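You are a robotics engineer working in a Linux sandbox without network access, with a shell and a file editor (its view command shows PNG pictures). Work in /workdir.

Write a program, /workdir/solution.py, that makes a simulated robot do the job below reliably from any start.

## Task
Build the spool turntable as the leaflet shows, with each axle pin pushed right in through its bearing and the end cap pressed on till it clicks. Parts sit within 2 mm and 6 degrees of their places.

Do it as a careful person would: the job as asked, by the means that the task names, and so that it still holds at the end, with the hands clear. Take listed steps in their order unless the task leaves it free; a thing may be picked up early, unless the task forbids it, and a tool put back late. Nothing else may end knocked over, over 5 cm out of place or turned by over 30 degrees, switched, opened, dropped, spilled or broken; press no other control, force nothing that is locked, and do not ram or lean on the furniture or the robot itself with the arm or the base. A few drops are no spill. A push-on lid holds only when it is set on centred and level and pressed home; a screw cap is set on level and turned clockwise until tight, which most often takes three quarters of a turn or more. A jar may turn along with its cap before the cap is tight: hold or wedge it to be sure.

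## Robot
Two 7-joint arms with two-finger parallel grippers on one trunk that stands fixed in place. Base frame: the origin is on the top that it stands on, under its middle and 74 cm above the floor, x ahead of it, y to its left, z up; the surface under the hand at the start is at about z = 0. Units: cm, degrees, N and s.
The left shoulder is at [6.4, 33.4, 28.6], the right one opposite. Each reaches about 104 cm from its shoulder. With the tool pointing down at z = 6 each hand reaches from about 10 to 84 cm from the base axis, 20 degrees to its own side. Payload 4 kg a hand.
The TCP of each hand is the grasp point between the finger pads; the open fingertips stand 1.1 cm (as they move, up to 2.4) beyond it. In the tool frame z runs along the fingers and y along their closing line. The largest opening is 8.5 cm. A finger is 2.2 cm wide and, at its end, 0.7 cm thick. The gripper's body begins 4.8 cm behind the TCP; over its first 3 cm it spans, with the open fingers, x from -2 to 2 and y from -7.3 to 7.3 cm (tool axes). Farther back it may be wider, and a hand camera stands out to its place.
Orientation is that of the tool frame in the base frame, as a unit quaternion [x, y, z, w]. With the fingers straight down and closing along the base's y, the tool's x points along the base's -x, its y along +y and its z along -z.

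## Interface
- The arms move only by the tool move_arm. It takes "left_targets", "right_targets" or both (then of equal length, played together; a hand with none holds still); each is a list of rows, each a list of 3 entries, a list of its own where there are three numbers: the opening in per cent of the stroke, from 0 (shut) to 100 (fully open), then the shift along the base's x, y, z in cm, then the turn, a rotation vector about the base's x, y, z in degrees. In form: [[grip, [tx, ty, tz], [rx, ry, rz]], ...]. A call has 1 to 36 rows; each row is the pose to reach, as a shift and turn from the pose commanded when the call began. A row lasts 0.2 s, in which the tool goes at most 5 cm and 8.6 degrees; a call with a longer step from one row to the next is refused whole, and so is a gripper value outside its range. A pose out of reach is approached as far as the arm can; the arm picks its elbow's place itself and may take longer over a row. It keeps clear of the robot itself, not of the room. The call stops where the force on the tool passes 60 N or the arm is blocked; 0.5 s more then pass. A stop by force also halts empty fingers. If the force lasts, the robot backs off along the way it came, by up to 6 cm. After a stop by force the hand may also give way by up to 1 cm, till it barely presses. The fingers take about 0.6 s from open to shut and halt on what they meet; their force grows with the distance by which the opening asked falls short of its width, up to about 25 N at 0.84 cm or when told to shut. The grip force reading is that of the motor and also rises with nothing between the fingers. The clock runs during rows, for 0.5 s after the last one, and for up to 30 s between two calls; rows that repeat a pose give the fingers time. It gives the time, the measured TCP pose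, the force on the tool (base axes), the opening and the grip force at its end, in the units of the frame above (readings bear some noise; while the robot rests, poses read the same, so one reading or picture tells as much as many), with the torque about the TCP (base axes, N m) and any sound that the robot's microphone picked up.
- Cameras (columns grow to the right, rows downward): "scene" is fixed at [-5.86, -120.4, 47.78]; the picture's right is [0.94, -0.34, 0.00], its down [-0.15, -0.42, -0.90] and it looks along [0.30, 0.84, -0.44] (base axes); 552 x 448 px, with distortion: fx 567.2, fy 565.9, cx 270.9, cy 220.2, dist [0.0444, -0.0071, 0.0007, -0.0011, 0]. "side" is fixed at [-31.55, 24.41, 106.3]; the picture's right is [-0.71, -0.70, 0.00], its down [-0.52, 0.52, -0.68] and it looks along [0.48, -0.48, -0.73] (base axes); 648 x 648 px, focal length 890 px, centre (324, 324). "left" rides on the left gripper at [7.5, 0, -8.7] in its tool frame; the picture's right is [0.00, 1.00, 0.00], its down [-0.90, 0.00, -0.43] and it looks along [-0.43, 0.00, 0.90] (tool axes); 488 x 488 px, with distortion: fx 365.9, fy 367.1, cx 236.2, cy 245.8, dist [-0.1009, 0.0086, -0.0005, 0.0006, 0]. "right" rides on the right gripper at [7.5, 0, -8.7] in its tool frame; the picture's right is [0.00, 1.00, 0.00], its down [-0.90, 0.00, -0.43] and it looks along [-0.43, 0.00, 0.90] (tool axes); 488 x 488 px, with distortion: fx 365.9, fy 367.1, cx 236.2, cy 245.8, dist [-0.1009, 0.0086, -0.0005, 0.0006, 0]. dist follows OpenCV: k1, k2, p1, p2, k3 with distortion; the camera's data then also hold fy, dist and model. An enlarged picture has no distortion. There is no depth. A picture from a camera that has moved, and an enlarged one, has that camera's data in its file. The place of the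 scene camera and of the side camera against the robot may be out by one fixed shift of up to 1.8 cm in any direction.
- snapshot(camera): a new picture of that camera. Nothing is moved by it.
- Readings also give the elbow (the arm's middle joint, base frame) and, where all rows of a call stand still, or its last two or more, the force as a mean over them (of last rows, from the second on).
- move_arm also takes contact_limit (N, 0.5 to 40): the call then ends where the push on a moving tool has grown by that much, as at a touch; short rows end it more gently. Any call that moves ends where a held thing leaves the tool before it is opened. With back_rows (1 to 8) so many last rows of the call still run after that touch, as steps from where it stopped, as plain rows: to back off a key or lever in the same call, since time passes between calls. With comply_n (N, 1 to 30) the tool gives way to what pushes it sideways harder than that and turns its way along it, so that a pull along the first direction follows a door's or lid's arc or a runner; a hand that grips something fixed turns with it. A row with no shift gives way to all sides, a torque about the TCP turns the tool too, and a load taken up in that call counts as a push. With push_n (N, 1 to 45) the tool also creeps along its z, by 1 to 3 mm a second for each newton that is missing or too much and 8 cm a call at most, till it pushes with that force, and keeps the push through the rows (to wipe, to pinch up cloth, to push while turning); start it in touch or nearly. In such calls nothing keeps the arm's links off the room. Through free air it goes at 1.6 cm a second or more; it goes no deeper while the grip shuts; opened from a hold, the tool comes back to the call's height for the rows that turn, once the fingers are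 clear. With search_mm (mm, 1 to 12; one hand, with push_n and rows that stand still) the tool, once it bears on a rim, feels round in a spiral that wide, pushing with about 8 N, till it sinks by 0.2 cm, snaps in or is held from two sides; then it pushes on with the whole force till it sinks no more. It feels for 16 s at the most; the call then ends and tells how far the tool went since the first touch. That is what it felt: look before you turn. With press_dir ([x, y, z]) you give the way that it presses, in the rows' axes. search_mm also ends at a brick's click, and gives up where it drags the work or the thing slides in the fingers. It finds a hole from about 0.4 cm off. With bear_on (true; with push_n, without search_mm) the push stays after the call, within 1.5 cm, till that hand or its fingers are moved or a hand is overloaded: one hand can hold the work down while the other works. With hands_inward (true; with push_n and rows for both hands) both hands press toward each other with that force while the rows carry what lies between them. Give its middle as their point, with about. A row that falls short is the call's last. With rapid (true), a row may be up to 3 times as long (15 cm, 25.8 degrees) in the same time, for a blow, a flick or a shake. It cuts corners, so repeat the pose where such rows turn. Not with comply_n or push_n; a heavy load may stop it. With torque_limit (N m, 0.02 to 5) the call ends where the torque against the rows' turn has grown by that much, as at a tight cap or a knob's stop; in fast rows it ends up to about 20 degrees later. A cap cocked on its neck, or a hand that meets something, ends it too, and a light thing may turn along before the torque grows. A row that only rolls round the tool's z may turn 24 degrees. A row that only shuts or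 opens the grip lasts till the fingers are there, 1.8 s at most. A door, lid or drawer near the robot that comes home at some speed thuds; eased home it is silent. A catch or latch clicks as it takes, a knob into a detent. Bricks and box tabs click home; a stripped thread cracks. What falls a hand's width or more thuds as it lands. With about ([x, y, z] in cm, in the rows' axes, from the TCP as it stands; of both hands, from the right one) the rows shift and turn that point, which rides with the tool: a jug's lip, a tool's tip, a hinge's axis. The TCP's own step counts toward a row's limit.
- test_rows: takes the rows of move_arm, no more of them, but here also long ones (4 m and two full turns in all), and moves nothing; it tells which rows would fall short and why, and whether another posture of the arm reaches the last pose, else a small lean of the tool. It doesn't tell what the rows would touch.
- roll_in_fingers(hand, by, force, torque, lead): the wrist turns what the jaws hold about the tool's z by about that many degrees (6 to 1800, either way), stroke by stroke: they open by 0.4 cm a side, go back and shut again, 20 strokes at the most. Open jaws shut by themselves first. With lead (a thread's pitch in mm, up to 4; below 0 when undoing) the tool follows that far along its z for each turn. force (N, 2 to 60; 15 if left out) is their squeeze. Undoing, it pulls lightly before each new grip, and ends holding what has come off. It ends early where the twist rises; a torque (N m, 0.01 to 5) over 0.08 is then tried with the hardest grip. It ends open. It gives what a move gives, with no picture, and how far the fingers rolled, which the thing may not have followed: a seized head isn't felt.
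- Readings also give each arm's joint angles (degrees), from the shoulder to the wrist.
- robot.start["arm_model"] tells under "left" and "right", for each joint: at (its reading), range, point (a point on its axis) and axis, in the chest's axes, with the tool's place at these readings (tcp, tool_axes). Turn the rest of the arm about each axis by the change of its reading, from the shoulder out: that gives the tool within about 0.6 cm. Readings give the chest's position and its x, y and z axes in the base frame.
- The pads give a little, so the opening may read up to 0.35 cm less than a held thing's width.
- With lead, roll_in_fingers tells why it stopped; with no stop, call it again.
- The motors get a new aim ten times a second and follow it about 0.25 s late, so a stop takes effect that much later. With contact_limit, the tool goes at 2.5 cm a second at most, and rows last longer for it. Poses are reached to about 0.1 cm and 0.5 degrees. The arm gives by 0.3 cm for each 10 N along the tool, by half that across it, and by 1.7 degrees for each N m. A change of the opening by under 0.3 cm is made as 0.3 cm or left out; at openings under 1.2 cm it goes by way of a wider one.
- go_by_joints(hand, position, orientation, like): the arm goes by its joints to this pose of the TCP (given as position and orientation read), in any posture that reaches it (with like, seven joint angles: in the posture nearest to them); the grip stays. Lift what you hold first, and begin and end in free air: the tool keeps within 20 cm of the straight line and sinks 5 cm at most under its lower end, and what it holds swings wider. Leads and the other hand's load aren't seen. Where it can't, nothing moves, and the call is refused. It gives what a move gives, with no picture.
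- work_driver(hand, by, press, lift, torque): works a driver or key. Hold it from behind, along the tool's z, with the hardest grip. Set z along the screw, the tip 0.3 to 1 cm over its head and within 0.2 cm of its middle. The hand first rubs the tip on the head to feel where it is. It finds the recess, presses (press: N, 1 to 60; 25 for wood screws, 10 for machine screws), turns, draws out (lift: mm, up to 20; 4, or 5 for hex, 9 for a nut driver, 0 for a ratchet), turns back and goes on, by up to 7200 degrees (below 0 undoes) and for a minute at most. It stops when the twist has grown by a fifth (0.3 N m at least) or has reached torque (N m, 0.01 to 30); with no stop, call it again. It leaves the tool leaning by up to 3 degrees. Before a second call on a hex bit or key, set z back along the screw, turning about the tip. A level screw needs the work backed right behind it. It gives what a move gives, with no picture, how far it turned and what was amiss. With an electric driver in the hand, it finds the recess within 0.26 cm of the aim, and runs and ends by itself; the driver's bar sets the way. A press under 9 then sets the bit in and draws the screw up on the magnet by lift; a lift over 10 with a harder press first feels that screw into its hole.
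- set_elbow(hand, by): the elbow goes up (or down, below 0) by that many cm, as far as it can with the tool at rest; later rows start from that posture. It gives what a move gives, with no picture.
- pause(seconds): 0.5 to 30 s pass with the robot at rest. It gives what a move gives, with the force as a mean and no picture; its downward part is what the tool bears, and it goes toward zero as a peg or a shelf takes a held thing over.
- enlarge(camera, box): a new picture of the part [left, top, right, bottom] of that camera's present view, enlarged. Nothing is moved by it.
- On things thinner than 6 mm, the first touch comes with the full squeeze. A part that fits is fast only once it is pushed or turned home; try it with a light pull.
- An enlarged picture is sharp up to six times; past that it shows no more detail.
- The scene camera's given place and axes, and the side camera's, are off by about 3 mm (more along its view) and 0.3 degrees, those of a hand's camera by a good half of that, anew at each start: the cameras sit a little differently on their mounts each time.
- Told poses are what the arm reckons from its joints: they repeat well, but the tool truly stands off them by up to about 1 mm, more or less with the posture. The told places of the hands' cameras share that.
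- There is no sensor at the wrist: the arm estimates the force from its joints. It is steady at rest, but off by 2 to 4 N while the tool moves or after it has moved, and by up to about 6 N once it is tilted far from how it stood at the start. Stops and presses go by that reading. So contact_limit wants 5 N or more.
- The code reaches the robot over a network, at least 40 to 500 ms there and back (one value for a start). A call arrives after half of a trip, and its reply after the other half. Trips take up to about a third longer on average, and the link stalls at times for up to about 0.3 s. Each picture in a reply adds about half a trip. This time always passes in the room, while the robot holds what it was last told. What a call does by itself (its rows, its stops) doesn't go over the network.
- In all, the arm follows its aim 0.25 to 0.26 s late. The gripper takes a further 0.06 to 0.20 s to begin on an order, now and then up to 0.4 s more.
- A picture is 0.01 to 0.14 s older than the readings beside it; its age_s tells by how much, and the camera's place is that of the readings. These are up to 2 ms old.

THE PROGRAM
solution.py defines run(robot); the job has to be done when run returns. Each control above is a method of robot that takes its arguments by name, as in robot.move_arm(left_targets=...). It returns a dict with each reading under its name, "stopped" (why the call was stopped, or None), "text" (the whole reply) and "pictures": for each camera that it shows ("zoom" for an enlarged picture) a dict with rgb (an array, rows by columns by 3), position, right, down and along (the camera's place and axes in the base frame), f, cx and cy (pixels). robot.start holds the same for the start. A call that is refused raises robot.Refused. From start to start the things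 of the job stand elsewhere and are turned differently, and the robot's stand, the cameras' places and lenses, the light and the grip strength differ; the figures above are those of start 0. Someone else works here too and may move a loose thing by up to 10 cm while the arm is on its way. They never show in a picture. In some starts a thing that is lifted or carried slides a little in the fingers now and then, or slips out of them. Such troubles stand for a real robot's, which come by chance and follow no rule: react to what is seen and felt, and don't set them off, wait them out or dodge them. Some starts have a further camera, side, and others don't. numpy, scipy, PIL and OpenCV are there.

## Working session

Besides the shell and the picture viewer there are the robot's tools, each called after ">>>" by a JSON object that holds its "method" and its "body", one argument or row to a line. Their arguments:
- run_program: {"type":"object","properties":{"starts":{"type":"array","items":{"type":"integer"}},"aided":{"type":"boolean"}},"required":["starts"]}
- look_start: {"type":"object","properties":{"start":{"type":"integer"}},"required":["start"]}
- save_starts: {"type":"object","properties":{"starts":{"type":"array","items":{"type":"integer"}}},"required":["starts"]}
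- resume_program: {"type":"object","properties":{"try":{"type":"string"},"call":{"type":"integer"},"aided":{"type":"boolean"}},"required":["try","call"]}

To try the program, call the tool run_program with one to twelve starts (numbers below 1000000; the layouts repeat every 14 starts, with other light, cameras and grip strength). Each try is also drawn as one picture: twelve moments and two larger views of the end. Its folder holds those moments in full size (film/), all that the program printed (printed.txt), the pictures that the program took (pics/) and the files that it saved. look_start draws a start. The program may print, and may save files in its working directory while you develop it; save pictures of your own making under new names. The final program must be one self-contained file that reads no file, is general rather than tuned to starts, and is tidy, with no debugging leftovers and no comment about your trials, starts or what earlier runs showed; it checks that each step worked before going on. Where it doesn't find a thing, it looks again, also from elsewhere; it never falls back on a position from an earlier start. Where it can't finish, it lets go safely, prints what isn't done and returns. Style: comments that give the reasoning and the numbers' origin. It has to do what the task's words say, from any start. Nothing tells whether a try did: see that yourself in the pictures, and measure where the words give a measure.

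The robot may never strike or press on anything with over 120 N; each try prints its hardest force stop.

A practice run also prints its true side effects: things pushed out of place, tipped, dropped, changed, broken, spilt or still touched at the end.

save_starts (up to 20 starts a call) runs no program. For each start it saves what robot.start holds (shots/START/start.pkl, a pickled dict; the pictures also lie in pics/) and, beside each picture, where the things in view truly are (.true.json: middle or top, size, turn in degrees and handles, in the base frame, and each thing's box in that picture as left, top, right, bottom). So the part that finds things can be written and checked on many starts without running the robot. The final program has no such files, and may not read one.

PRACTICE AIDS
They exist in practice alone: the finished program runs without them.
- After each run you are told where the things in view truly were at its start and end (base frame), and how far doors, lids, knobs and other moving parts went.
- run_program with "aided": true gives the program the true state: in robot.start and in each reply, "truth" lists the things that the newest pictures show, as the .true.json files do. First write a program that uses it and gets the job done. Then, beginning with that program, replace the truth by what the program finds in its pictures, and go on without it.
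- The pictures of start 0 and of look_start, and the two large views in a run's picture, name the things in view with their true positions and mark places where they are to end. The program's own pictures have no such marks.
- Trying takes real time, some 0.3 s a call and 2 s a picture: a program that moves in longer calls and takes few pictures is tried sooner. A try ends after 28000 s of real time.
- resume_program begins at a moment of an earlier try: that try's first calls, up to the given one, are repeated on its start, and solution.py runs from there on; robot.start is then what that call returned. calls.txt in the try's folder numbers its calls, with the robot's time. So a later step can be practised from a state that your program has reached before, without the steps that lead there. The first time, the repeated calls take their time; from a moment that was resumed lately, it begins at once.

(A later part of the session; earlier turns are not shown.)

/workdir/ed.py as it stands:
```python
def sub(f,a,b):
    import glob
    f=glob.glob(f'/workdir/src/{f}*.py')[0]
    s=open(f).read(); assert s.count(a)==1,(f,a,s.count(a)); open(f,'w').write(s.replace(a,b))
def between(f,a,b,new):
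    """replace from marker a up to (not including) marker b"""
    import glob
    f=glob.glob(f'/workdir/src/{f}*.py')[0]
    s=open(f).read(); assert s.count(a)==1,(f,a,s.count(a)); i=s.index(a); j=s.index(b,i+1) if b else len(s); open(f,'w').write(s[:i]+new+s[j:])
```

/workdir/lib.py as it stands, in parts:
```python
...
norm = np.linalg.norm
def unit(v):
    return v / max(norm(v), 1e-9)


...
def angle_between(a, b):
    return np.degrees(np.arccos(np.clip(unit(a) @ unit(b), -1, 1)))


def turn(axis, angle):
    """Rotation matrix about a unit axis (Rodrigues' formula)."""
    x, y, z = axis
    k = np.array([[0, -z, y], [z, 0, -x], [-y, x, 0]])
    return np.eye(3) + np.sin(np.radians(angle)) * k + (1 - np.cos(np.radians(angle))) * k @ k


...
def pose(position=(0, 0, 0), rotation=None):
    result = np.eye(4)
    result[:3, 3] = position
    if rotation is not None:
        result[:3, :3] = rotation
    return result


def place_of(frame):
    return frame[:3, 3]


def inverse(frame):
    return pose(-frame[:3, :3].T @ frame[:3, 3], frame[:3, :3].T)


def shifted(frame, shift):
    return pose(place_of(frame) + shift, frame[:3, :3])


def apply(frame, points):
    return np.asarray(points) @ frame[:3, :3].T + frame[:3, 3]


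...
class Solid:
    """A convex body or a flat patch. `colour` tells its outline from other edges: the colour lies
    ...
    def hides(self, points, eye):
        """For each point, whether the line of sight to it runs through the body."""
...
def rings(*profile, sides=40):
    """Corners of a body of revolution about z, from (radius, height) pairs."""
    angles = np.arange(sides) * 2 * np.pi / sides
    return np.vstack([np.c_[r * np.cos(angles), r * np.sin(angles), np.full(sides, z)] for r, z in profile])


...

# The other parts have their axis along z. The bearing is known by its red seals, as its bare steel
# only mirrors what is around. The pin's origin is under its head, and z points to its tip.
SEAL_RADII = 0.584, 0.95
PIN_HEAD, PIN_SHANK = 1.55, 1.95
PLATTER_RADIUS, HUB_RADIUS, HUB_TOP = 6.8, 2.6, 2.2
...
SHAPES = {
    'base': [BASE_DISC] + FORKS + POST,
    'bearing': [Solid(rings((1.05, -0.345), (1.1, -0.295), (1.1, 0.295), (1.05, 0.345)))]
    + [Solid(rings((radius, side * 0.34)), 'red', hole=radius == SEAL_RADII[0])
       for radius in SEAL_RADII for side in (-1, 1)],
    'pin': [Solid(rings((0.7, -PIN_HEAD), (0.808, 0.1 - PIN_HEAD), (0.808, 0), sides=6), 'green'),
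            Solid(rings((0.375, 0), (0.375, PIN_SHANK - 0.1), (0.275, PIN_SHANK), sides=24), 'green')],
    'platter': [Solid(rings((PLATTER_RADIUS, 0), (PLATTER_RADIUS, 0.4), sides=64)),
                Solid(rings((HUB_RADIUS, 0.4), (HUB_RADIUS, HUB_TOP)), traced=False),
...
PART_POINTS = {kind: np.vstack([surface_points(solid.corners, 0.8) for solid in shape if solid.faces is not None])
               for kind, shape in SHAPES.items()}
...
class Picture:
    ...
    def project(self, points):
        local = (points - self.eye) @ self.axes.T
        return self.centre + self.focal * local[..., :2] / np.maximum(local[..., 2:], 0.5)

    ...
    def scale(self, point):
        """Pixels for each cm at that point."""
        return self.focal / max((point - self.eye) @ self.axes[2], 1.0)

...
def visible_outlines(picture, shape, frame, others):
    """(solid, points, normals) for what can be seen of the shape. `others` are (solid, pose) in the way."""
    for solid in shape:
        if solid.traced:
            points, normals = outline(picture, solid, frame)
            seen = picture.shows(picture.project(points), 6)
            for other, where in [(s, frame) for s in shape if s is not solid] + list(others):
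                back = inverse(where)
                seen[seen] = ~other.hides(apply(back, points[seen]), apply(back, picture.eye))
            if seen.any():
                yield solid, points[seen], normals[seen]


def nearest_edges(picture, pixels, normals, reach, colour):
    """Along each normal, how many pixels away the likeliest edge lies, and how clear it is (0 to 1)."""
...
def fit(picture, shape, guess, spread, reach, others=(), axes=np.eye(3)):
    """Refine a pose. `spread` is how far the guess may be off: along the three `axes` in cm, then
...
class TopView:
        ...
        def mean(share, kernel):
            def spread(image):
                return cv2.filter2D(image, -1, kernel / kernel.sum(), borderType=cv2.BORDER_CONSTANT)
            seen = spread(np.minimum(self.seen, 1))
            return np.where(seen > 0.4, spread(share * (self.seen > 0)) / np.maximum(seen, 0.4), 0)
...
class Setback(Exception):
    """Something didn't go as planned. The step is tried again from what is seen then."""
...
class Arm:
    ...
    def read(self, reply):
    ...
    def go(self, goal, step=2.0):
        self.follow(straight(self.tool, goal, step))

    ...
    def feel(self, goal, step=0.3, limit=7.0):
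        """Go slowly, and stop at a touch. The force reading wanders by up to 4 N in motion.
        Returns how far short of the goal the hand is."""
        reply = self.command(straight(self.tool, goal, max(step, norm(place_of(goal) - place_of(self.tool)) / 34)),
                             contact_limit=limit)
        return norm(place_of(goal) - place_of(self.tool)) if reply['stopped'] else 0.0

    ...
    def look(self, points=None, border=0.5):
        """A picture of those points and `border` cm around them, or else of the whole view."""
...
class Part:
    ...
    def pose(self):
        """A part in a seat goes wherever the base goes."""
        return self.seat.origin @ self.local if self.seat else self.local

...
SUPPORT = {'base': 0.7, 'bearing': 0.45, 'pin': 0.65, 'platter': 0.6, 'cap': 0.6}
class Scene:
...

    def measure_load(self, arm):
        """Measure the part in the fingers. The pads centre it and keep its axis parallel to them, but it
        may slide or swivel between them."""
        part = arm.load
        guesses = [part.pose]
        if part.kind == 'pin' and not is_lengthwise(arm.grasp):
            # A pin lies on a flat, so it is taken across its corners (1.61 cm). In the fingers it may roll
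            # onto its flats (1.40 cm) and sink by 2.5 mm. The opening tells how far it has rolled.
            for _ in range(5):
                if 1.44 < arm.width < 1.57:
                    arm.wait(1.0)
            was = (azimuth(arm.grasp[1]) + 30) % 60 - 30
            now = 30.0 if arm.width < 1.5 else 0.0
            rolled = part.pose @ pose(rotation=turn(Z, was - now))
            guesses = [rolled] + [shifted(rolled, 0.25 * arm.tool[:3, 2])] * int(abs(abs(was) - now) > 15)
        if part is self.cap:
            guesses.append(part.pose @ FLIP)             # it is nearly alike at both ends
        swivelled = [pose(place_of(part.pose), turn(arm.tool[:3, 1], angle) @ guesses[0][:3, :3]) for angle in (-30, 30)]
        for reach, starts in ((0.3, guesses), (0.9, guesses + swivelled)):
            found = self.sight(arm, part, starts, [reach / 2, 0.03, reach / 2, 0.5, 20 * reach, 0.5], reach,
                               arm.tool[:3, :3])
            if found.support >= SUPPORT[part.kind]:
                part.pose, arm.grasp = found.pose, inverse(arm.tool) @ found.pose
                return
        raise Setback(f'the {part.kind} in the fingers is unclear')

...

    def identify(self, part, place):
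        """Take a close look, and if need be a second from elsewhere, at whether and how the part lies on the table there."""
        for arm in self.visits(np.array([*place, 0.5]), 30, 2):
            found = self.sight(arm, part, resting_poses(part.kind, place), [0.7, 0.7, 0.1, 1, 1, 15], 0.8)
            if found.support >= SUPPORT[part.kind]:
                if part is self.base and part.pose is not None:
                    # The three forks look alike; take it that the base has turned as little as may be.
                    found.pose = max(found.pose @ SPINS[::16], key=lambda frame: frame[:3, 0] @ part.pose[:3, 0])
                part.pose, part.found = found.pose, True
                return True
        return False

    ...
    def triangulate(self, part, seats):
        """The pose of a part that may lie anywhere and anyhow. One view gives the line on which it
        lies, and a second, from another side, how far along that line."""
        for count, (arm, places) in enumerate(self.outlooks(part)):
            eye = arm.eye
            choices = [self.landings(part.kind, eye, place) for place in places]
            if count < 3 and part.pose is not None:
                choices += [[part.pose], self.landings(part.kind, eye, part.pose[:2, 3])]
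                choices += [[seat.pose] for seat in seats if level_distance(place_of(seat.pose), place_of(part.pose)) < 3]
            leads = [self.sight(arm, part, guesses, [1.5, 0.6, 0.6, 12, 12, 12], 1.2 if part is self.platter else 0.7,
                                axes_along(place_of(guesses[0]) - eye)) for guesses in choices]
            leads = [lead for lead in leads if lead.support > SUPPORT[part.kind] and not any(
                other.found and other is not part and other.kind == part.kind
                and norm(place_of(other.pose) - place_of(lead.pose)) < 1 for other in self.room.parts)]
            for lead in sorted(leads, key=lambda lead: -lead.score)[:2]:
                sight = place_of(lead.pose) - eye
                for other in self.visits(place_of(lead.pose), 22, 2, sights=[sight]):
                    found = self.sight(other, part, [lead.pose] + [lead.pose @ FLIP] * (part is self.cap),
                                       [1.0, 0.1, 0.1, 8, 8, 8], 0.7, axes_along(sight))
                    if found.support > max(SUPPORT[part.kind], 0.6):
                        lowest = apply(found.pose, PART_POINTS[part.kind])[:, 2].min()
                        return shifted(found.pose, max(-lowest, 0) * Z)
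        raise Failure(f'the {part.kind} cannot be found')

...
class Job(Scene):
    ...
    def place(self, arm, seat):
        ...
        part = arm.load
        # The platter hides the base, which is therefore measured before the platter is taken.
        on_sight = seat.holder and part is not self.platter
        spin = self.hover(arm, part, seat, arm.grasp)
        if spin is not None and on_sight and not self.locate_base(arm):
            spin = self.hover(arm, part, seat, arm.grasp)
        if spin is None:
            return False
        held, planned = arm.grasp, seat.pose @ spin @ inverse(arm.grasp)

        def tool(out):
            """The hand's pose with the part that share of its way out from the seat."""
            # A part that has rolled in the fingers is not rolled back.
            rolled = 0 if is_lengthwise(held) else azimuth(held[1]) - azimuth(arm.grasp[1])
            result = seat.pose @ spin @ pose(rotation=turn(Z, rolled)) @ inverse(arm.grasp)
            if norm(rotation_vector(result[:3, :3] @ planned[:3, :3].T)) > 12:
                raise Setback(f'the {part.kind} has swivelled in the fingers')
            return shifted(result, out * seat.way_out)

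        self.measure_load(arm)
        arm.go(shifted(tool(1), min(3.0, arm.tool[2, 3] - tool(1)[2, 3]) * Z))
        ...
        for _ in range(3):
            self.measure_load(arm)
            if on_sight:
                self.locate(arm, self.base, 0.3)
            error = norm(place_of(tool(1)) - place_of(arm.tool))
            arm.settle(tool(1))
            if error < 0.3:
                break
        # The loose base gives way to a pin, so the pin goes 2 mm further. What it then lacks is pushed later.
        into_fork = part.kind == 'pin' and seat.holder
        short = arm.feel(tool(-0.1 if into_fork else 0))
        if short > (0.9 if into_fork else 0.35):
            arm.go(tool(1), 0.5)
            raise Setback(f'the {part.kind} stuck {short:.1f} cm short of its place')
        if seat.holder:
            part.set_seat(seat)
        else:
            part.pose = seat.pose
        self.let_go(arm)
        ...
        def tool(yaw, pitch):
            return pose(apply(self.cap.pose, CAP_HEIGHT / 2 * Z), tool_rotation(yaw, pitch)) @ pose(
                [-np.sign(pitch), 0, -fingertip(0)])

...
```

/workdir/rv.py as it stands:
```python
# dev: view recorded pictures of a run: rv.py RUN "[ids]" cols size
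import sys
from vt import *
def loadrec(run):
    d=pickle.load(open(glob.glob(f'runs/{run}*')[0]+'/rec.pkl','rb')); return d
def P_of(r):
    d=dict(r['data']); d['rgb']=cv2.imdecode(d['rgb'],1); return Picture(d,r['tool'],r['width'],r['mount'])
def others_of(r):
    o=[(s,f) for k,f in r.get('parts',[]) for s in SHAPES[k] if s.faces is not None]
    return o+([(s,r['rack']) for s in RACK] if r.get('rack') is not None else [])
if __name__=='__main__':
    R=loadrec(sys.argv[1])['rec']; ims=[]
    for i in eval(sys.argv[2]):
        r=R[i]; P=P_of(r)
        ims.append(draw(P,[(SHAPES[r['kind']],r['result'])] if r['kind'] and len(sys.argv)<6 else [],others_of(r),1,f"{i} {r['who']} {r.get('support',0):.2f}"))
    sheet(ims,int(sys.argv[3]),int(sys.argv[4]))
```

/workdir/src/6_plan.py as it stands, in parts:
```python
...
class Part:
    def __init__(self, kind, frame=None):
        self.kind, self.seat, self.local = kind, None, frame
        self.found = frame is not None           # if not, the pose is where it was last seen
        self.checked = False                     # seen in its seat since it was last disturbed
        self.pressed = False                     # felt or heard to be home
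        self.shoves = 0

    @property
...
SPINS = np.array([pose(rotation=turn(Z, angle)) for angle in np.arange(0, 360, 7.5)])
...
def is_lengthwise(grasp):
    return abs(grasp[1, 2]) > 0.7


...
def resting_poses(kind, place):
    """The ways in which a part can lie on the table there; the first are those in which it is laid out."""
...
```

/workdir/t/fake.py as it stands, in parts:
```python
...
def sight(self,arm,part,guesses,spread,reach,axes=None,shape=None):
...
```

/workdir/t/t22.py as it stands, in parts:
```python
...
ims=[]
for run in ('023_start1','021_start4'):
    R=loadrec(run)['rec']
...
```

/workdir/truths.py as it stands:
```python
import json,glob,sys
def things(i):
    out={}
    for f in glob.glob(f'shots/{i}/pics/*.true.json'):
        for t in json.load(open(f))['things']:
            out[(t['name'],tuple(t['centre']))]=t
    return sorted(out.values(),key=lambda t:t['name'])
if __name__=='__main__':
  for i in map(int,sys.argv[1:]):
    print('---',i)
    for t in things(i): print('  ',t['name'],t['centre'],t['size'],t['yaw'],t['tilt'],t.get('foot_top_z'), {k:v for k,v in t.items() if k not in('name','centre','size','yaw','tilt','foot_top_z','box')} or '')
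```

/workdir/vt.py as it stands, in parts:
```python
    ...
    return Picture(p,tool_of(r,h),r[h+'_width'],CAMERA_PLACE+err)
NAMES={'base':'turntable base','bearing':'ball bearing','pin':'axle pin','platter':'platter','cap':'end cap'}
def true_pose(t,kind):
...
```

View /workdir/pics/m.png

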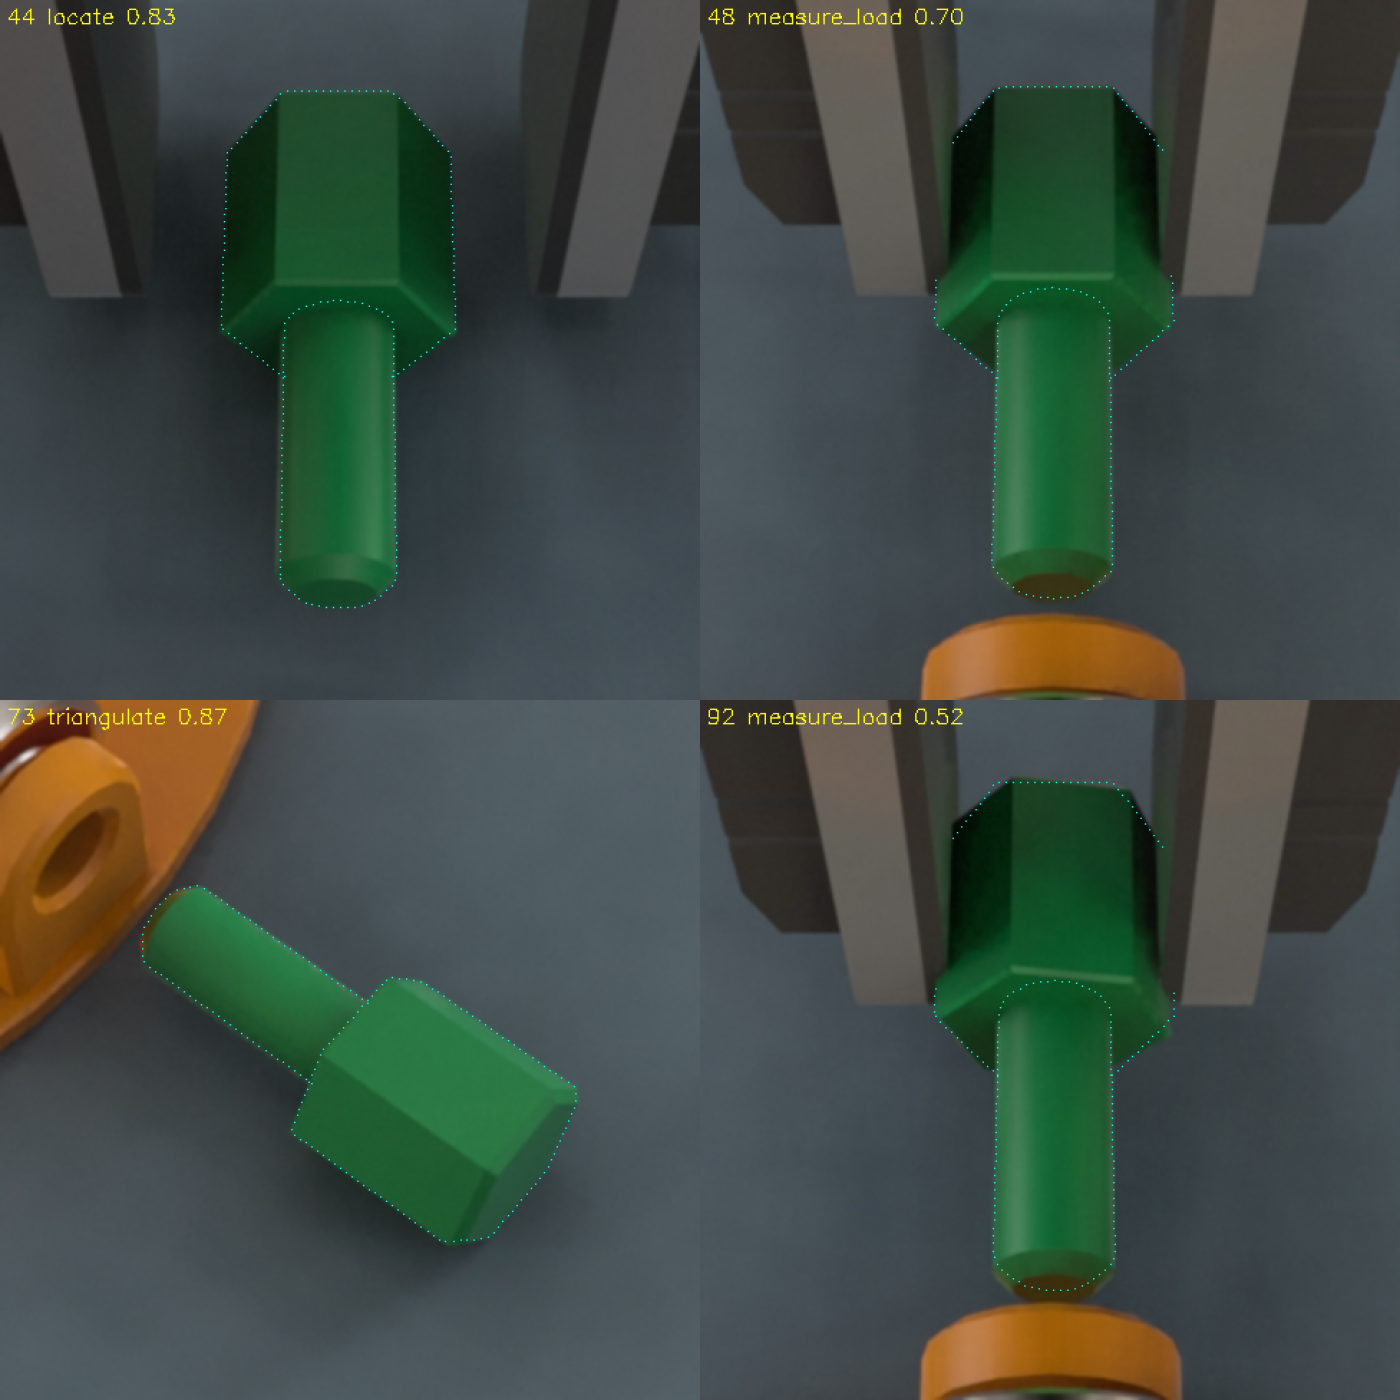

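```bash
cd /workdir; cat > t/t23.py <<'EOF'
# bundle fit of the pin's dimensions
import sys
from vt import *
from rv import loadrec, P_of, others_of
from scipy.optimize import least_squares
from scipy.sparse import lil_matrix
def corners(d):
    R,Lh,cb,cba,cf,rs,Ls,ct,cl=d
    return [rings((R-cb,-Lh),(R,cba-Lh),(R,-cf),(R-cf,0),sides=6), rings((rs,0),(rs,Ls-cl),(rs-ct,Ls),sides=24)]
def shape(d): return [Solid(c) for c in corners(d)]
items=[]
for run in ('020_start4','021_start4','022_start2','023_start1','024_start0','024_start5','024_start6','024_start8'):
    try: R=loadrec(run)['rec']
    except Exception as e: continue
    k=0
    for i,r in enumerate(R):
        if r['kind']!='pin' or r['who'] not in('locate','identify','measure_load') or r['support']<0.6: continue
        c=apply(r['result'],0.2*Z)
        ts=[t for t in r['truth'] if t['name']=='axle pin']
        t=min(ts,key=lambda t:norm(c-t['centre']))
        if norm(c-t['centre'])>0.5: continue
        k+=1
        if k>14: break
        items.append(dict(run=run,i=i,r=r,P=P_of(r),T=r['result'],t=t,table=r['who']!='measure_load'))
print(len(items))
d=np.array([0.808,1.52,0.1,0.1,0.03,0.385,1.98,0.13,0.13])
def moved(T,x): return pose(place_of(T)+x[:3],turn(unit(x[3:]),norm(x[3:]))@T[:3,:3])
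def dist(P,c,T,pts):
    px=P.project(apply(T,c)); o=ConvexHull(px).equations
    return (pts@o[:,:2].T+o[:,2]).max(1)
for it,reach in enumerate((9,6,4,3)):
    S=shape(d)
    for m in items:
        P=m['P']; m['e']=[]
        for solid,pts,n in visible_outlines(P,S,m['T'],P.hand+others_of(m['r'])):
            # silhouette only
            far=P.eye+(pts-P.eye)*1.5; back=inverse(m['T'])
            keep=~S[1-S.index(solid)].hides(apply(back,far),apply(back,P.eye))
            px=P.project(pts); mi,cl=nearest_edges(P,px,n,reach,None); g=(cl>0.3)&keep
            m['e'].append((S.index(solid),(px+mi[:,None]*n)[g]))
        m['sc']=P.scale(place_of(m['T']))
    def res(x):
        C=corners(x[:9]); out=[]
        for k,m in enumerate(items):
            T=moved(m['T'],x[9+6*k:15+6*k])
            for s,pts in m['e']:
                if len(pts): out.append(dist(m['P'],C[s],T,pts)/m['sc']/0.01)
            c=apply(T,(x[6]-x[1])/2*Z)
            out.append([(c[2]-m['t']['centre'][2])/(0.07 if m['table'] else 0.1), (np.degrees(np.arcsin(T[2,2]))-(m['t']['tilt']-90))/0.6])
        return np.concatenate(out)
    x0=np.r_[d,np.zeros(6*len(items))]
    sp=lil_matrix((len(res(x0)),len(x0))); sp[:,:9]=1; a=0
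    for k,m in enumerate(items):
        n=sum(len(p) for _,p in m['e'])+2; sp[a:a+n,9+6*k:15+6*k]=1; a+=n
    s=least_squares(res,x0,jac_sparsity=sp,loss='soft_l1',x_scale='jac',max_nfev=25,diff_step=None)
    d=s.x[:9]
    for k,m in enumerate(items): m['T']=moved(m['T'],s.x[9+6*k:15+6*k])
    print(it,d,np.median(abs(s.fun)))
for run in sorted({m['run'] for m in items}):
    print(run,[(m['r']['who'][0],round(apply(m['T'],(d[6]-d[1])/2*Z)[2]-m['t']['centre'][2],2).item(),round(np.degrees(np.arcsin(m['T'][2,2]))-(m['t']['tilt']-90)).__int__()) for m in items if m['run']==run])
EOF
time ./py t/t23.py 2>&1 | tail -14 | cut -c1-330
```

```text
97
0 [ 0.811  1.575  0.107  0.092 -0.002  0.385  1.932  0.122  0.127] 0.30346537708791027
1 [ 0.812  1.577  0.104  0.089 -0.002  0.386  1.932  0.122  0.127] 0.27632974219841083
2 [ 0.812  1.577  0.104  0.089 -0.002  0.386  1.932  0.122  0.127] 0.2751870627541285
3 [ 0.812  1.577  0.103  0.088 -0.002  0.386  1.932  0.123  0.128] 0.27640398526451093
020_start4 [('i', 0.01, 0), ('i', 0.06, 0), ('i', -0.09, 2), ('l', -0.01, 0), ('l', 0.01, 0), ('m', -0.08, 1), ('m', 0.0, 0), ('m', 0.03, 1), ('l', 0.03, 0), ('l', -0.02, 0), ('m', -0.05, 1), ('m', -0.05, 1), ('m', 0.06, 0)]
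021_start4 [('i', -0.01, 0), ('i', 0.03, 1), ('i', 0.01, 0), ('l', -0.01, 0), ('l', 0.01, 0), ('m', 0.01, 1), ('m', -0.01, 1), ('m', 0.11, 0), ('l', 0.02, 0), ('l', 0.0, 0), ('m', -0.03, 1), ('m', -0.05, 1), ('m', -0.01, 1), ('l', 0.04, 0)]
023_start1 [('i', -0.0, 0), ('i', -0.27, 1), ('i', -0.02, 0), ('l', -0.05, 0), ('l', -0.03, 0), ('m', -0.1, 0), ('m', -0.11, 0), ('m', -0.05, 0), ('m', -0.13, 0), ('m', -0.05, 0), ('l', 0.0, 1), ('l', -0.04, 0), ('m', -0.06, 0), ('m', -0.1, -1)]
024_start0 [('i', -0.04, 0), ('i', 0.02, 0), ('i', 0.0, 0), ('l', 0.07, 0), ('l', 0.07, 1), ('l', 0.05, 0), ('m', -0.02, 0), ('m', 0.04, 0), ('m', 0.02, -1), ('l', 0.06, 1), ('l', 0.02, 0), ('m', -0.06, 0), ('m', -0.07, 0), ('m', -0.06, -1)]
024_start5 [('i', -0.11, 2), ('i', -0.01, 0), ('i', -0.07, 1), ('l', 0.03, 0), ('l', 0.12, 1), ('m', 0.05, 0), ('m', 0.03, -1), ('m', -0.03, -1), ('l', 0.08, 0), ('l', 0.06, 0), ('m', 0.04, 0), ('m', -0.02, 1), ('m', 0.09, 0), ('l', 0.04, 0)]
024_start6 [('i', -0.01, 1), ('i', -0.23, 2), ('i', 0.01, 1), ('l', 0.06, 1), ('l', 0.04, 1), ('m', -0.1, -1), ('m', -0.1, -1), ('m', -0.09, 0), ('l', -0.0, 0), ('l', 0.03, 0), ('m', 0.01, -1), ('m', -0.04, 0), ('m', 0.02, 0), ('l', 0.02, 0)]
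024_start8 [('i', -0.02, 2), ('i', -0.1, 2), ('i', 0.14, -6), ('l', 0.09, 1), ('l', 0.08, 1), ('m', -0.04, -1), ('m', -0.06, -1), ('m', 0.14, 1), ('l', 0.1, 1), ('l', 0.12, 0), ('m', 0.01, -1), ('m', -0.06, -1), ('m', 0.02, 0), ('l', 0.11, 0)]
real	0m32.724s
user	0m32.992s
sys	0m0.766s
```

```bash
cd /workdir && cat > /tmp/e1.py <<'EOF'
from ed import *
sub(2,"PIN_HEAD, PIN_SHANK = 1.55, 1.95","PIN_HEAD, PIN_SHANK = 1.57, 1.93")
sub(2,"""# The other parts have their axis along z. The bearing is known by its red seals, as its bare steel
# only mirrors what is around. The pin's origin is under its head, and z points to its tip.""",
"""# The other parts have their axis along z. The bearing is known by its red seals, as its bare steel
# only mirrors what is around. The pin's origin is under its head, and z points to its tip, which
# is glossy and takes on the colour of a fork in front of it.""")
between(2,"    'pin': [Solid(rings((0.7, -PIN_HEAD)","    'platter': [","""    'pin': [Solid(rings((0.71, -PIN_HEAD), (0.81, 0.09 - PIN_HEAD), (0.81, 0), sides=6), 'green'),
            Solid(rings((0.385, 0), (0.385, PIN_SHANK - 0.125), sides=24), 'green'),
            Solid(rings((0.385, PIN_SHANK - 0.125), (0.263, PIN_SHANK), sides=24))],
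""")
sub(3,"""            for other, where in [(s, frame) for s in shape if s is not solid] + list(others):
                back = inverse(where)
                seen[seen] = ~other.hides(apply(back, points[seen]), apply(back, picture.eye))
""","""            # A coloured body has no outline against the rest of the same part either, so look on behind it.
            ends = 2 * points - picture.eye if solid.colour and solid.faces is not None else points
            for other, where, till in [(s, frame, ends) for s in shape if s is not solid] + [(*o, points) for o in others]:
                back = inverse(where)
                seen[seen] = ~other.hides(apply(back, till[seen]), apply(back, picture.eye))
""")
EOF
python3 -c "import sys; sys.path.insert(0,'/workdir'); exec(open('/tmp/e1.py').read())"; cat ed.py; cat > t/t24.py <<'EOF'
# replay recorded pin fits with the present model: errors of the tip in the tool frame
import sys
from vt import *
from rv import loadrec, P_of, others_of
rows={}
bad=[]
for run in ('020_start4','021_start4','023_start1','024_start0','024_start5','024_start6','024_start8'):
    R=loadrec(run)['rec']
    for i,r in enumerate(R[:215]):
        if r['kind']!='pin' or r['who']=='triangulate' and 0: continue
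        c=apply(r['result'],0.2*Z)
        t=min([t for t in r['truth'] if t['name']=='axle pin'],key=lambda t:norm(c-t['centre']))
        if norm(c-t['centre'])>0.6: continue
        P=P_of(r); spread=list(r['spread']); axes=r['axes']
        gs=r['guesses'] if len(r['guesses'])<4 else [min(r['guesses'],key=lambda g:norm(g-r['result']))]
        if r['who']=='measure_load':
            spread[3]=4
        f=max((fit(P,SHAPES['pin'],g,spread,r['reach'],others_of(r),axes) for g in gs),key=lambda f:f.score)
        ez=apply(f.pose,0.18*Z)[2]-t['centre'][2]; et=np.degrees(np.arcsin(f.pose[2,2]))-(t['tilt']-90)
        eo=c[2]-t['centre'][2]; eto=np.degrees(np.arcsin(r['result'][2,2]))-(t['tilt']-90)
        rows.setdefault(r['who'],[]).append((f.support,ez,et,ez+np.radians(et)*1.75,r['support'],eo,eto,eo+np.radians(eto)*1.75))
        if r['who']=='measure_load' and (abs(ez+np.radians(et)*1.75)>0.15 or f.support<0.72) or f.support<0.6: bad.append((run,i,r['who'],round(f.support,2),round(ez,2),round(et,1)))
for k,v in rows.items():
    v=np.array(v); print(k,len(v)); print('  mean',v.mean(0).round(2),'\n  sd  ',v.std(0).round(2),'\n  min ',v.min(0).round(2),'\n  max ',v.max(0).round(2))
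for b in bad[:25]: print(*b)
EOF
time ./py t/t24.py
```

```text
def sub(f,a,b):
    import glob
    f=glob.glob(f'/workdir/src/{f}*.py')[0]
    s=open(f).read(); assert s.count(a)==1,(f,a,s.count(a)); open(f,'w').write(s.replace(a,b))
def between(f,a,b,new):
    """replace from marker a up to (not including) marker b"""
    import glob
    f=glob.glob(f'/workdir/src/{f}*.py')[0]
    s=open(f).read(); assert s.count(a)==1,(f,a,s.count(a)); i=s.index(a); j=s.index(b,i+1) if b else len(s); open(f,'w').write(s[:i]+new+s[j:])
identify 23
  mean [ 0.94  0.03 -0.05  0.02  0.81  0.03 -0.11  0.03] 
  sd   [0.05 0.02 0.26 0.02 0.05 0.03 0.28 0.04] 
  min  [ 0.76 -0.01 -0.36 -0.03  0.74 -0.03 -0.96 -0.04] 
  max  [1.   0.06 0.67 0.06 0.91 0.08 0.5  0.08]
locate 73
  mean [0.92 0.09 0.66 0.11 0.78 0.11 0.64 0.13] 
  sd   [0.13 0.07 1.95 0.12 0.11 0.07 1.99 0.12] 
  min  [ 0.46 -0.05 -2.71 -0.08  0.49 -0.02 -2.7  -0.04] 
  max  [1.   0.29 5.26 0.44 0.92 0.36 5.26 0.51]
measure_load 105
  mean [0.95 0.03 0.01 0.03 0.77 0.16 1.74 0.21] 
  sd   [0.05 0.06 0.52 0.07 0.09 0.09 2.37 0.15] 
  min  [ 0.69 -0.11 -3.29 -0.13  0.51 -0.05 -1.38 -0.07] 
  max  [1.   0.18 1.01 0.19 0.91 0.44 9.64 0.69]
sits_in 18
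  mean [ 0.93 -0.01 -0.99 -0.04  0.87  0.   -1.32 -0.04] 
  sd   [0.06 0.06 0.8  0.07 0.08 0.06 1.2  0.05] 
  min  [ 0.8  -0.13 -3.73 -0.14  0.78 -0.12 -2.95 -0.15] 
  max  [ 1.    0.06 -0.38  0.05  0.98  0.07  0.34  0.03]
triangulate 49
  mean [0.96 0.12 0.17 0.13 0.85 0.23 2.5  0.3 ] 
  sd   [0.04 0.11 1.14 0.1  0.02 0.15 1.67 0.14] 
  min  [ 0.81 -0.1  -3.5  -0.1   0.79 -0.09 -2.74 -0.08] 
  max  [1.   0.63 4.65 0.53 0.91 0.43 5.27 0.51]
inspect 25
  mean [ 0.9   0.03 -1.19 -0.01  0.83  0.04 -0.97  0.01] 
  sd   [0.11 0.05 0.8  0.05 0.15 0.05 0.92 0.05] 
  min  [ 0.47 -0.02 -2.97 -0.1   0.4  -0.03 -2.33 -0.08] 
  max  [0.99 0.18 1.02 0.13 1.   0.17 0.97 0.12]
021_start4 68 measure_load 0.97 0.15 0.3
024_start0 117 inspect 0.47 0.18 -1.7
024_start6 87 locate 0.46 0.19 4.0
024_start6 99 locate 0.57 0.19 4.2
024_start6 105 locate 0.57 0.18 4.1
024_start6 111 locate 0.55 0.19 4.4
024_start6 117 locate 0.59 0.2 3.9
024_start6 123 locate 0.53 0.18 4.8
024_start8 48 measure_load 0.98 0.16 0.2
024_start8 92 measure_load 0.97 0.14 0.7
024_start8 93 measure_load 0.69 0.1 1.0
024_start8 96 measure_load 0.94 0.18 0.3
024_start8 97 measure_load 0.73 0.17 0.6
real	0m22.538s
user	0m20.591s
sys	0m0.297s
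```

```bash
cd /workdir && cat > /tmp/e2.py <<'EOF'
from ed import *
sub(7,"""        guesses = [part.pose]
        if part.kind == 'pin' and not is_lengthwise(arm.grasp):
""","""        guesses, axes, roll = [part.pose], arm.tool[:3, :3], 0.5
        if part.kind == 'pin' and not is_lengthwise(arm.grasp):
""")
sub(7,"""int(abs(abs(was) - now) > 15)
""","""int(abs(abs(was) - now) > 15)
            axes, roll = np.array([rolled[:3, 2], axes[:, 1], np.cross(rolled[:3, 2], axes[:, 1])]).T, 4.0
""")
sub(7,"""            found = self.sight(arm, part, starts, [reach / 2, 0.03, reach / 2, 0.5, 20 * reach, 0.5], reach,
                               arm.tool[:3, :3])
""","""            found = self.sight(arm, part, starts, [reach / 2, 0.03, reach / 2, roll, 20 * reach, 0.5], reach, axes)
""")
sub(7,"""                        lowest = apply(found.pose, PART_POINTS[part.kind])[:, 2].min()
                        return shifted(found.pose, max(-lowest, 0) * Z)
""","""                        return at_rest(part.kind, found.pose)
""")
s=open('/workdir/src/6_plan.py').read()
s+='''

def at_rest(kind, frame):
    """A measured pose, made exact if the part about lies on the table in one of those ways."""
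    spins = SPINS[::8] if kind == 'pin' else SPINS
    for resting in resting_poses(kind, place_of(frame)):
        for up in (resting @ spins)[:, 2, :3] @ frame[:3, :3].T:
            if angle_between(up, Z) < 10:
                levelled = pose(place_of(frame), turn(unit(np.cross(up, Z)), angle_between(up, Z)) @ frame[:3, :3])
                if abs(frame[2, 3] - resting[2, 3]) < 0.35:
                    return shifted(levelled, (resting[2, 3] - frame[2, 3]) * Z)
    return frame
'''
open('/workdir/src/6_plan.py','w').write(s)
sub(6,"""        self.shoves = 0
""","""        self.shoves = self.misses = 0
""")
sub(8,"""        held, planned = arm.grasp, seat.pose @ spin @ inverse(arm.grasp)
""","""        held, planned = arm.grasp, seat.pose @ spin @ inverse(arm.grasp)
        # The camera is least sure of heights, so a pin that has missed its hole is aimed higher, then lower.
        into_fork = part.kind == 'pin' and seat.holder
        aim = (0, 0.15, -0.15)[part.misses % 3] * Z if into_fork else 0
""")
sub(8,"return shifted(result, out * seat.way_out)","return shifted(result, aim + out * seat.way_out)")
sub(8,"""        # The loose base gives way to a pin, so the pin goes 2 mm further. What it then lacks is pushed later.
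        into_fork = part.kind == 'pin' and seat.holder
        short""","""        if into_fork:
            # A pin that misses its hole pushes the light base along unfelt. So go 5 mm in, and look.
            if arm.feel(tool(0.6)) or self.base_gave_way(arm, -0.5 * unit(seat.way_out)):
                part.misses += 1
                arm.go(tool(1), 0.5)
                raise Setback('the pin missed its hole')
        # The base also gives way to a pin that rubs, so the pin goes 2 mm further. What it then lacks is pushed later.
        short""")
sub(7,"""    def measure_load(self, arm):
""","""    def base_gave_way(self, arm, shift):
        \"\"\"Whether the base has gone along with most of that shift.\"\"\"
        before = self.base.pose
        found = self.sight(arm, self.base, [before, shifted(before, shift)], [0.3, 0.3, 0.02, 0.2, 0.2, 2], 0.3)
        if found.support >= SUPPORT['base']:
            self.base.pose = found.pose
        return (place_of(self.base.pose) - place_of(before)) @ shift > 0.5 * shift @ shift

    def measure_load(self, arm):
""")
EOF
python3 -c "import sys; sys.path.insert(0,'/workdir'); exec(open('/tmp/e2.py').read())"; cat t/fake.py
```

```text
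# dev: kinematic stand-in for the robot, with perfect sight. ./py t/fake.py LAYOUT[:SEED] ...
import sys,time,io,contextlib
from vt import *
from truths import things
from harness import world
EXTRA={3:[dict(name='end cap',centre=[6.8,-41.4,.8],yaw=0,tilt=0)],12:[dict(name='axle pin',centre=[5.8,-18.3,.7],yaw=157,tilt=90)]}
class Refused(Exception): pass
class Kin:
    def __init__(s,m,chest):
        s.at=np.array(m['at']); s.q=s.at.copy(); s.lim=np.array(m['range']); s.p=np.array(m['point'])+chest; s.a=[unit(np.array(a)) for a in m['axis']]
        s.T0=pose(np.array(m['tcp'])+chest,Rotation.from_matrix(np.array(m['tool_axes']).T).as_matrix()); s.cmd=s.T0.copy(); s.w=8.5; s.held=None
    def fk(s,q):
        T=np.eye(4); J=[]
        for p,a,d in zip(s.p,s.a,q-s.at):
            J.append((apply(T,p),T[:3,:3]@a)); R=turn(a,d); T=T@pose(p-R@p,R)
        T=T@s.T0
        return T,np.array([np.r_[np.cross(a,T[:3,3]-p),a*30] for p,a in J]).T
    def ik(s,q,G):
        q=q.copy()
        for _ in range(12):
            T,J=s.fk(q); e=np.r_[G[:3,3]-T[:3,3],30*np.radians(rotation_vector(G[:3,:3]@T[:3,:3].T))]
            if norm(e)<.01: break
            q=np.clip(q+np.degrees(J.T@np.linalg.solve(J@J.T+.5*np.eye(6),e*min(1,1.5/norm(e)))),*s.lim.T)
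        return q,norm(e)
class Fake:
    Refused=Refused
    def __init__(s,i,seed):
        s.start=pickle.load(open(f'shots/{i}/start.pkl','rb')); s.rng=np.random.RandomState(seed); s.seed=seed; s.t=0; s.notes=[]
        s.k={h:Kin(s.start['arm_model'][h],np.array(s.start['chest position'])) for h in('left','right')}
        ts=things(i)+EXTRA.get(i,[]); s.parts=[Part(k,true_pose(t,k)) for k,n in NAMES.items() for t in ts if t['name']==n]
        _,s.room,_=world(i); s.room.parts=s.parts; s.base=s.parts[0]; s.movers=int(0<seed<100); s.drops=0; s.nclose=0; s.when=s.rng.randint(0,9)
    def reply(s,text='',stopped=None):
        r=dict(text=text,stopped=stopped,t=s.t)
        for h,k in s.k.items():
            T=k.fk(k.q)[0]; r.update({h+'_position':T[:3,3],h+'_orientation':Rotation.from_matrix(T[:3,:3]).as_quat(),h+'_width':k.w,h+'_contact_force':[0,0,0],h+'_joint angles':k.q})
            if k.held:
                if k.held is s.base: s.move(s.base,T@k.g)
                k.held.pose=T@k.g
        return r
    def on_base(s): return [p for p in s.parts if p is not s.base and level_distance(place_of(p.pose),place_of(s.base.pose))<6.3 and not any(k.held is p for k in s.k.values())]
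    def move(s,p,F):
        D=F@inverse(p.pose)
        for o in [p]+(s.on_base() if p is s.base else []): o.pose=D@o.pose
    def coworker(s,p):
        for _ in range(200):
            F=pose(place_of(p.pose)+heading(s.rng.rand()*360)*s.rng.uniform(4,10),turn(Z,s.rng.uniform(-25,25))@p.pose[:3,:3])
            if p.kind=='bearing': F=resting_poses('bearing',place_of(F))[0]
            pts=apply(F,PART_POINTS[p.kind]); pts[:,2]=np.maximum(pts[:,2],1.6)
            if s.room.is_free(pts,np.full(len(pts),1.5),[p]+(s.on_base() if p is s.base else [])): s.notes.append(f'moved {p.kind} to {place_of(F).round()}'); s.move(p,F); return
    def drop(s,p):
        R=s.rng; c=place_of(p.pose); B=place_of(s.base.pose)
        for n in range(500):
            xy=c[:2]+R.randn(2)*(2+n/50); r=level_distance(xy,B); fs=resting_poses(p.kind,xy)
            F=fs[-1] if s.seed>=2000 else fs[0] if R.rand()<.35 and s.seed<1000 else fs[R.randint(len(fs))]; F=pose(place_of(F),turn(Z,R.rand()*360)@F[:3,:3])
            if p.kind=='platter':
                if r<11:
                    d=unit(np.r_[xy-B[:2],0]); F=pose(B+d*7.3+2.0*Z,turn(np.cross(Z,d),17)); break
            elif r<5.7: F=shifted(F,(.37 if p.kind!='cap' else 3.1 if r>3.7 else 4.9)*Z)
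            pts=apply(F,PART_POINTS[p.kind]); pts[:,2]+=.05
            if s.room.is_free(pts,np.zeros(len(pts)),[p]): break
        p.pose=F; s.notes.append(f'drop {p.kind} r={r:.1f} ax={F[2,2]:.0f} z={F[2,3]:.1f}')
    def run(s,kw,commit):
        h='left' if 'left_targets' in kw else 'right'; k=s.k[h]; q=k.q; prev=k.cmd; short=False
        for g,t,r in kw[h+'_targets']:
            G=pose(k.cmd[:3,3]+t,Rotation.from_rotvec(r,degrees=True).as_matrix()@k.cmd[:3,:3])
            if commit and (norm(G[:3,3]-prev[:3,3])>5 or norm(rotation_vector(G[:3,:3]@prev[:3,:3].T))>8.6): raise Refused('step')
            q,e=k.ik(q,G); short|=e>.3; prev=G
        if not commit: return {h+' hand would fall short':short,'text':''}
        assert len(kw[h+'_targets'])<=36
        k.q=q; T=k.cmd=k.fk(q)[0]; s.t+=.6+.2*len(kw[h+'_targets']); w=g*.085; text=''
        if short: s.notes.append('SHORT')
        if k.held and k.held is not s.base and s.seed>=100 and T[2,3]>9 and s.drops<3 and (s.rng.rand()<.2 if s.seed<1000 else k.held.kind=='cap' and s.drops<1):
            s.reply(); p,k.held,k.w=k.held,None,0; s.drops+=1; s.drop(p); return s.reply('','the held thing left the tool')
        if abs(q[2])>95 or q[1]<0: s.notes.append(f'FLIP {q.round()}')
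        if not k.held and k.w==0 and g==0 and 'contact_limit' in kw and abs(t[2])<.3 and norm(t)>3:
            p=min(s.parts[1:],key=lambda p:norm(place_of(p.pose)-place_of(T)+t+2*Z)); p.pose=shifted(p.pose,np.array(t)*.9); s.notes.append('shoved')
            if p.kind=='pin' and p.pose[2,2]>.9: p.pose=shifted(resting_poses('pin',place_of(p.pose)+.4*np.array(t))[3],0*Z)
            if level_distance(place_of(p.pose),place_of(s.base.pose))>6.5: p.pose=shifted(p.pose,-apply(p.pose,PART_POINTS[p.kind])[:,2].min()*Z)
        if k.held and w>k.w:
            p,k.held=k.held,None
            if p.kind=='bearing' and 1.8<p.pose[2,3]<2.1: p.pose=shifted(p.pose,(1.6-p.pose[2,3])*Z)
            if level_distance(place_of(p.pose),place_of(s.base.pose))>8: p.pose=shifted(p.pose,-apply(p.pose,PART_POINTS[p.kind])[:,2].min()*Z)
        if not k.held:
            if g==0 and k.w>0:
                near=[p for p in s.parts if norm(apply(p.pose,GRIPS[p.kind][1]*Z)-apply(T,1.7*Z))<2.0 and k.w>held_width(p.kind,inverse(T)@p.pose)>k.w-1.4]
                if near:
                    p=k.held=near[0]; k.g=inverse(T)@p.pose; w=held_width(p.kind,k.g); s.nclose+=1
                    if p.kind=='pin' and w<2 and s.rng.rand()<.5: w=1.4; k.g=shifted(k.g@SPINS[4],.25*Z)
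            k.w=max(w,3.47) if 2.9<w<3.1 and k.w>4 else w
            if k.w==0 and T[2,3]<9.2: text='click'
        return s.reply(text)
    def move_arm(s,**kw): return s.run(kw,True)
    def test_rows(s,**kw): return s.run(kw,False)
    def pause(s,seconds): s.t+=seconds; return s.reply()
    def set_elbow(s,hand,by):
        k=s.k[hand]; G=k.fk(k.q)[0]
        while abs(k.q[2])>30:
            n=np.linalg.svd(k.fk(k.q)[1])[2][-1]; q,e=k.ik(k.q-3*n*np.sign(n[2]*k.q[2]),G)
            if abs(q[2])>abs(k.q[2])-.1: break
            k.q=q
        return s.reply()
def sight(self,arm,part,guesses,spread,reach,axes=None,shape=None):
    F=arm.robot; who=sys._getframe(1).f_code.co_name
    p=min((p for p in F.parts if p.kind==part.kind),key=lambda p:norm(place_of(p.pose)-place_of(guesses[0])))
    if F.movers and F.nclose>=F.when and who=='locate' and not part.seat and (p is F.base or F.rng.rand()<.5): F.movers=0; F.coworker(p)
    if norm(place_of(p.pose)-place_of(guesses[0]))>reach+(1.5 if who=='identify' else .4): return Fit(guesses[0],0,30)
    T=p.pose
    if part.kind!='base' and who!='identify':
        T=min([T@f@sp for f in([pose(),FLIP] if part.kind=='bearing' else [pose()]) for sp in (SPINS[::8] if part.kind=='pin' else [None] ) for sp in [sp if sp is not None else pose(rotation=turn(Z,azimuth((inverse(T@f)@guesses[0])[:3,0])))]],key=lambda t:norm(t-guesses[0]))
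    return Fit(T,1,30)
def survey(self):
    F=self.arms[0].robot
    for arm in self.arms:
        arm.go(shifted(arm.tool, max(PARK_HEIGHT - arm.tool[2, 3], 0) * Z), 3.0); arm.go(self.survey_pose(arm, *arm.coordinates(arm.tool)[[1, 5]]), 3.0)
    self.overview=True; n=len(list(self.sweep(0)))
    if n<10: F.notes.append(f'only {n} views')
    self.room.heights=F.room.heights; self.room.table=(GRID[...,1]>-68)&(GRID[...,0]>-5)&(GRID[...,0]<42); self.room.rack=F.room.rack
    for b,p in zip(self.bearings,[p for p in F.parts if p.kind=='bearing']): b.pose,b.found=p.pose.copy(),True
    for kind in('base','pin','platter','cap'):
        for a,p in zip([p for p in self.room.parts if p.kind==kind],[p for p in F.parts if p.kind==kind]):
            if not self.identify(a,place_of(p.pose)[:2]): F.notes.append('unseen '+kind)
def missing(self,part):
    F=self.arms[0].robot; known=[o for o in self.room.parts if o.found and o.kind==part.kind and o is not part]
    return [p for p in F.parts if p.kind==part.kind and all(norm(place_of(p.pose)-place_of(o.pose))>.6 for o in known)][0]
def outlooks(self,part):
    p=missing(self,part)
    for arm in self.visits(place_of(p.pose)*[1,1,0],30,3):
        if not arm.load: arm.open_to(OPEN)
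        yield arm,[p.pose[:2,3]]
def triangulate(self,part,seats):
    p=missing(self,part)
    for arm,_ in self.outlooks(part):
        for _ in self.visits(place_of(p.pose),22,2,sights=[place_of(p.pose)-arm.eye]): return p.pose.copy()
    raise Failure('no view of '+part.kind)
Scene.sight=sight; Scene.survey=survey; Scene.outlooks=outlooks; Scene.triangulate=triangulate; Arm.look=lambda s,*a:None
_pick=Job.pick; _lg=Job.let_go
def pick(self,plan):
    a=tool_angles(plan.part.pose@inverse(plan.grasp)); plan.arm.robot.seq.append(f"{plan.part.kind[:2].upper() if is_lengthwise(plan.grasp) else plan.part.kind[:2]}{plan.arm.name[0].upper()}{plan.cost:.1f}{'' if plan.seat.holder else '*'+(str([round(norm(place_of(plan.seat.pose)-place_of(plan.part.pose))),round(wrap(azimuth(plan.seat.pose[:3,0])-azimuth(plan.part.pose[:3,0])))]) if plan.part.kind=='base' else '')}({a[1]:.0f},{a[2]:.0f}"); _pick(self,plan)
def let_go(self,arm):
    a=tool_angles(arm.tool); flat='!' if arm.load and arm.load.kind=='pin' and abs((azimuth(arm.load.pose[2])+60)%60-30)>5 else ''
    arm.robot.seq[-1]+=f">{a[1]:.0f},{a[2]:.0f}{flat})"; _lg(self,arm)
Job.pick=pick; Job.let_go=let_go
def one(arg):
    i,seed=(list(map(int,arg.split(':')))+[0])[:2]; F=Fake(i,seed); F.seq=[]; t=time.time(); out=io.StringIO()
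    with contextlib.redirect_stdout(out): run(F)
    if 'built' not in out.getvalue(): pickle.dump([(p.kind,p.pose) for p in F.parts],open(f'/tmp/fail_{i}_{seed}.pkl','wb'))
    o=[l for l in out.getvalue().split('\n') if l and 'built' not in l and 'held thing' not in l and 'arm stopped' not in l]
    from collections import Counter
    return f"{arg} {'OK' if 'built' in out.getvalue() else 'FAIL'} {time.time()-t:.0f}s t={F.t:.0f} {' '.join([x for x in F.seq if not x.startswith('be') or VV][:14]) if VERB or 'built' not in out.getvalue() else len(F.seq)} {list(dict.fromkeys(F.notes))[:5] or ''} {[f'{n}x{l[:70]}' for l,n in Counter(x.replace('Trying again: ','') for x in o).items()] or ''}"
VV='-vv' in sys.argv; VERB=VV or '-v' in sys.argv
if __name__=='__main__':
    from multiprocessing import Pool
    with Pool(2) as p:
        for l in p.imap(one,[a for a in sys.argv[1:] if a[0]!='-']): print(l,flush=True)
```

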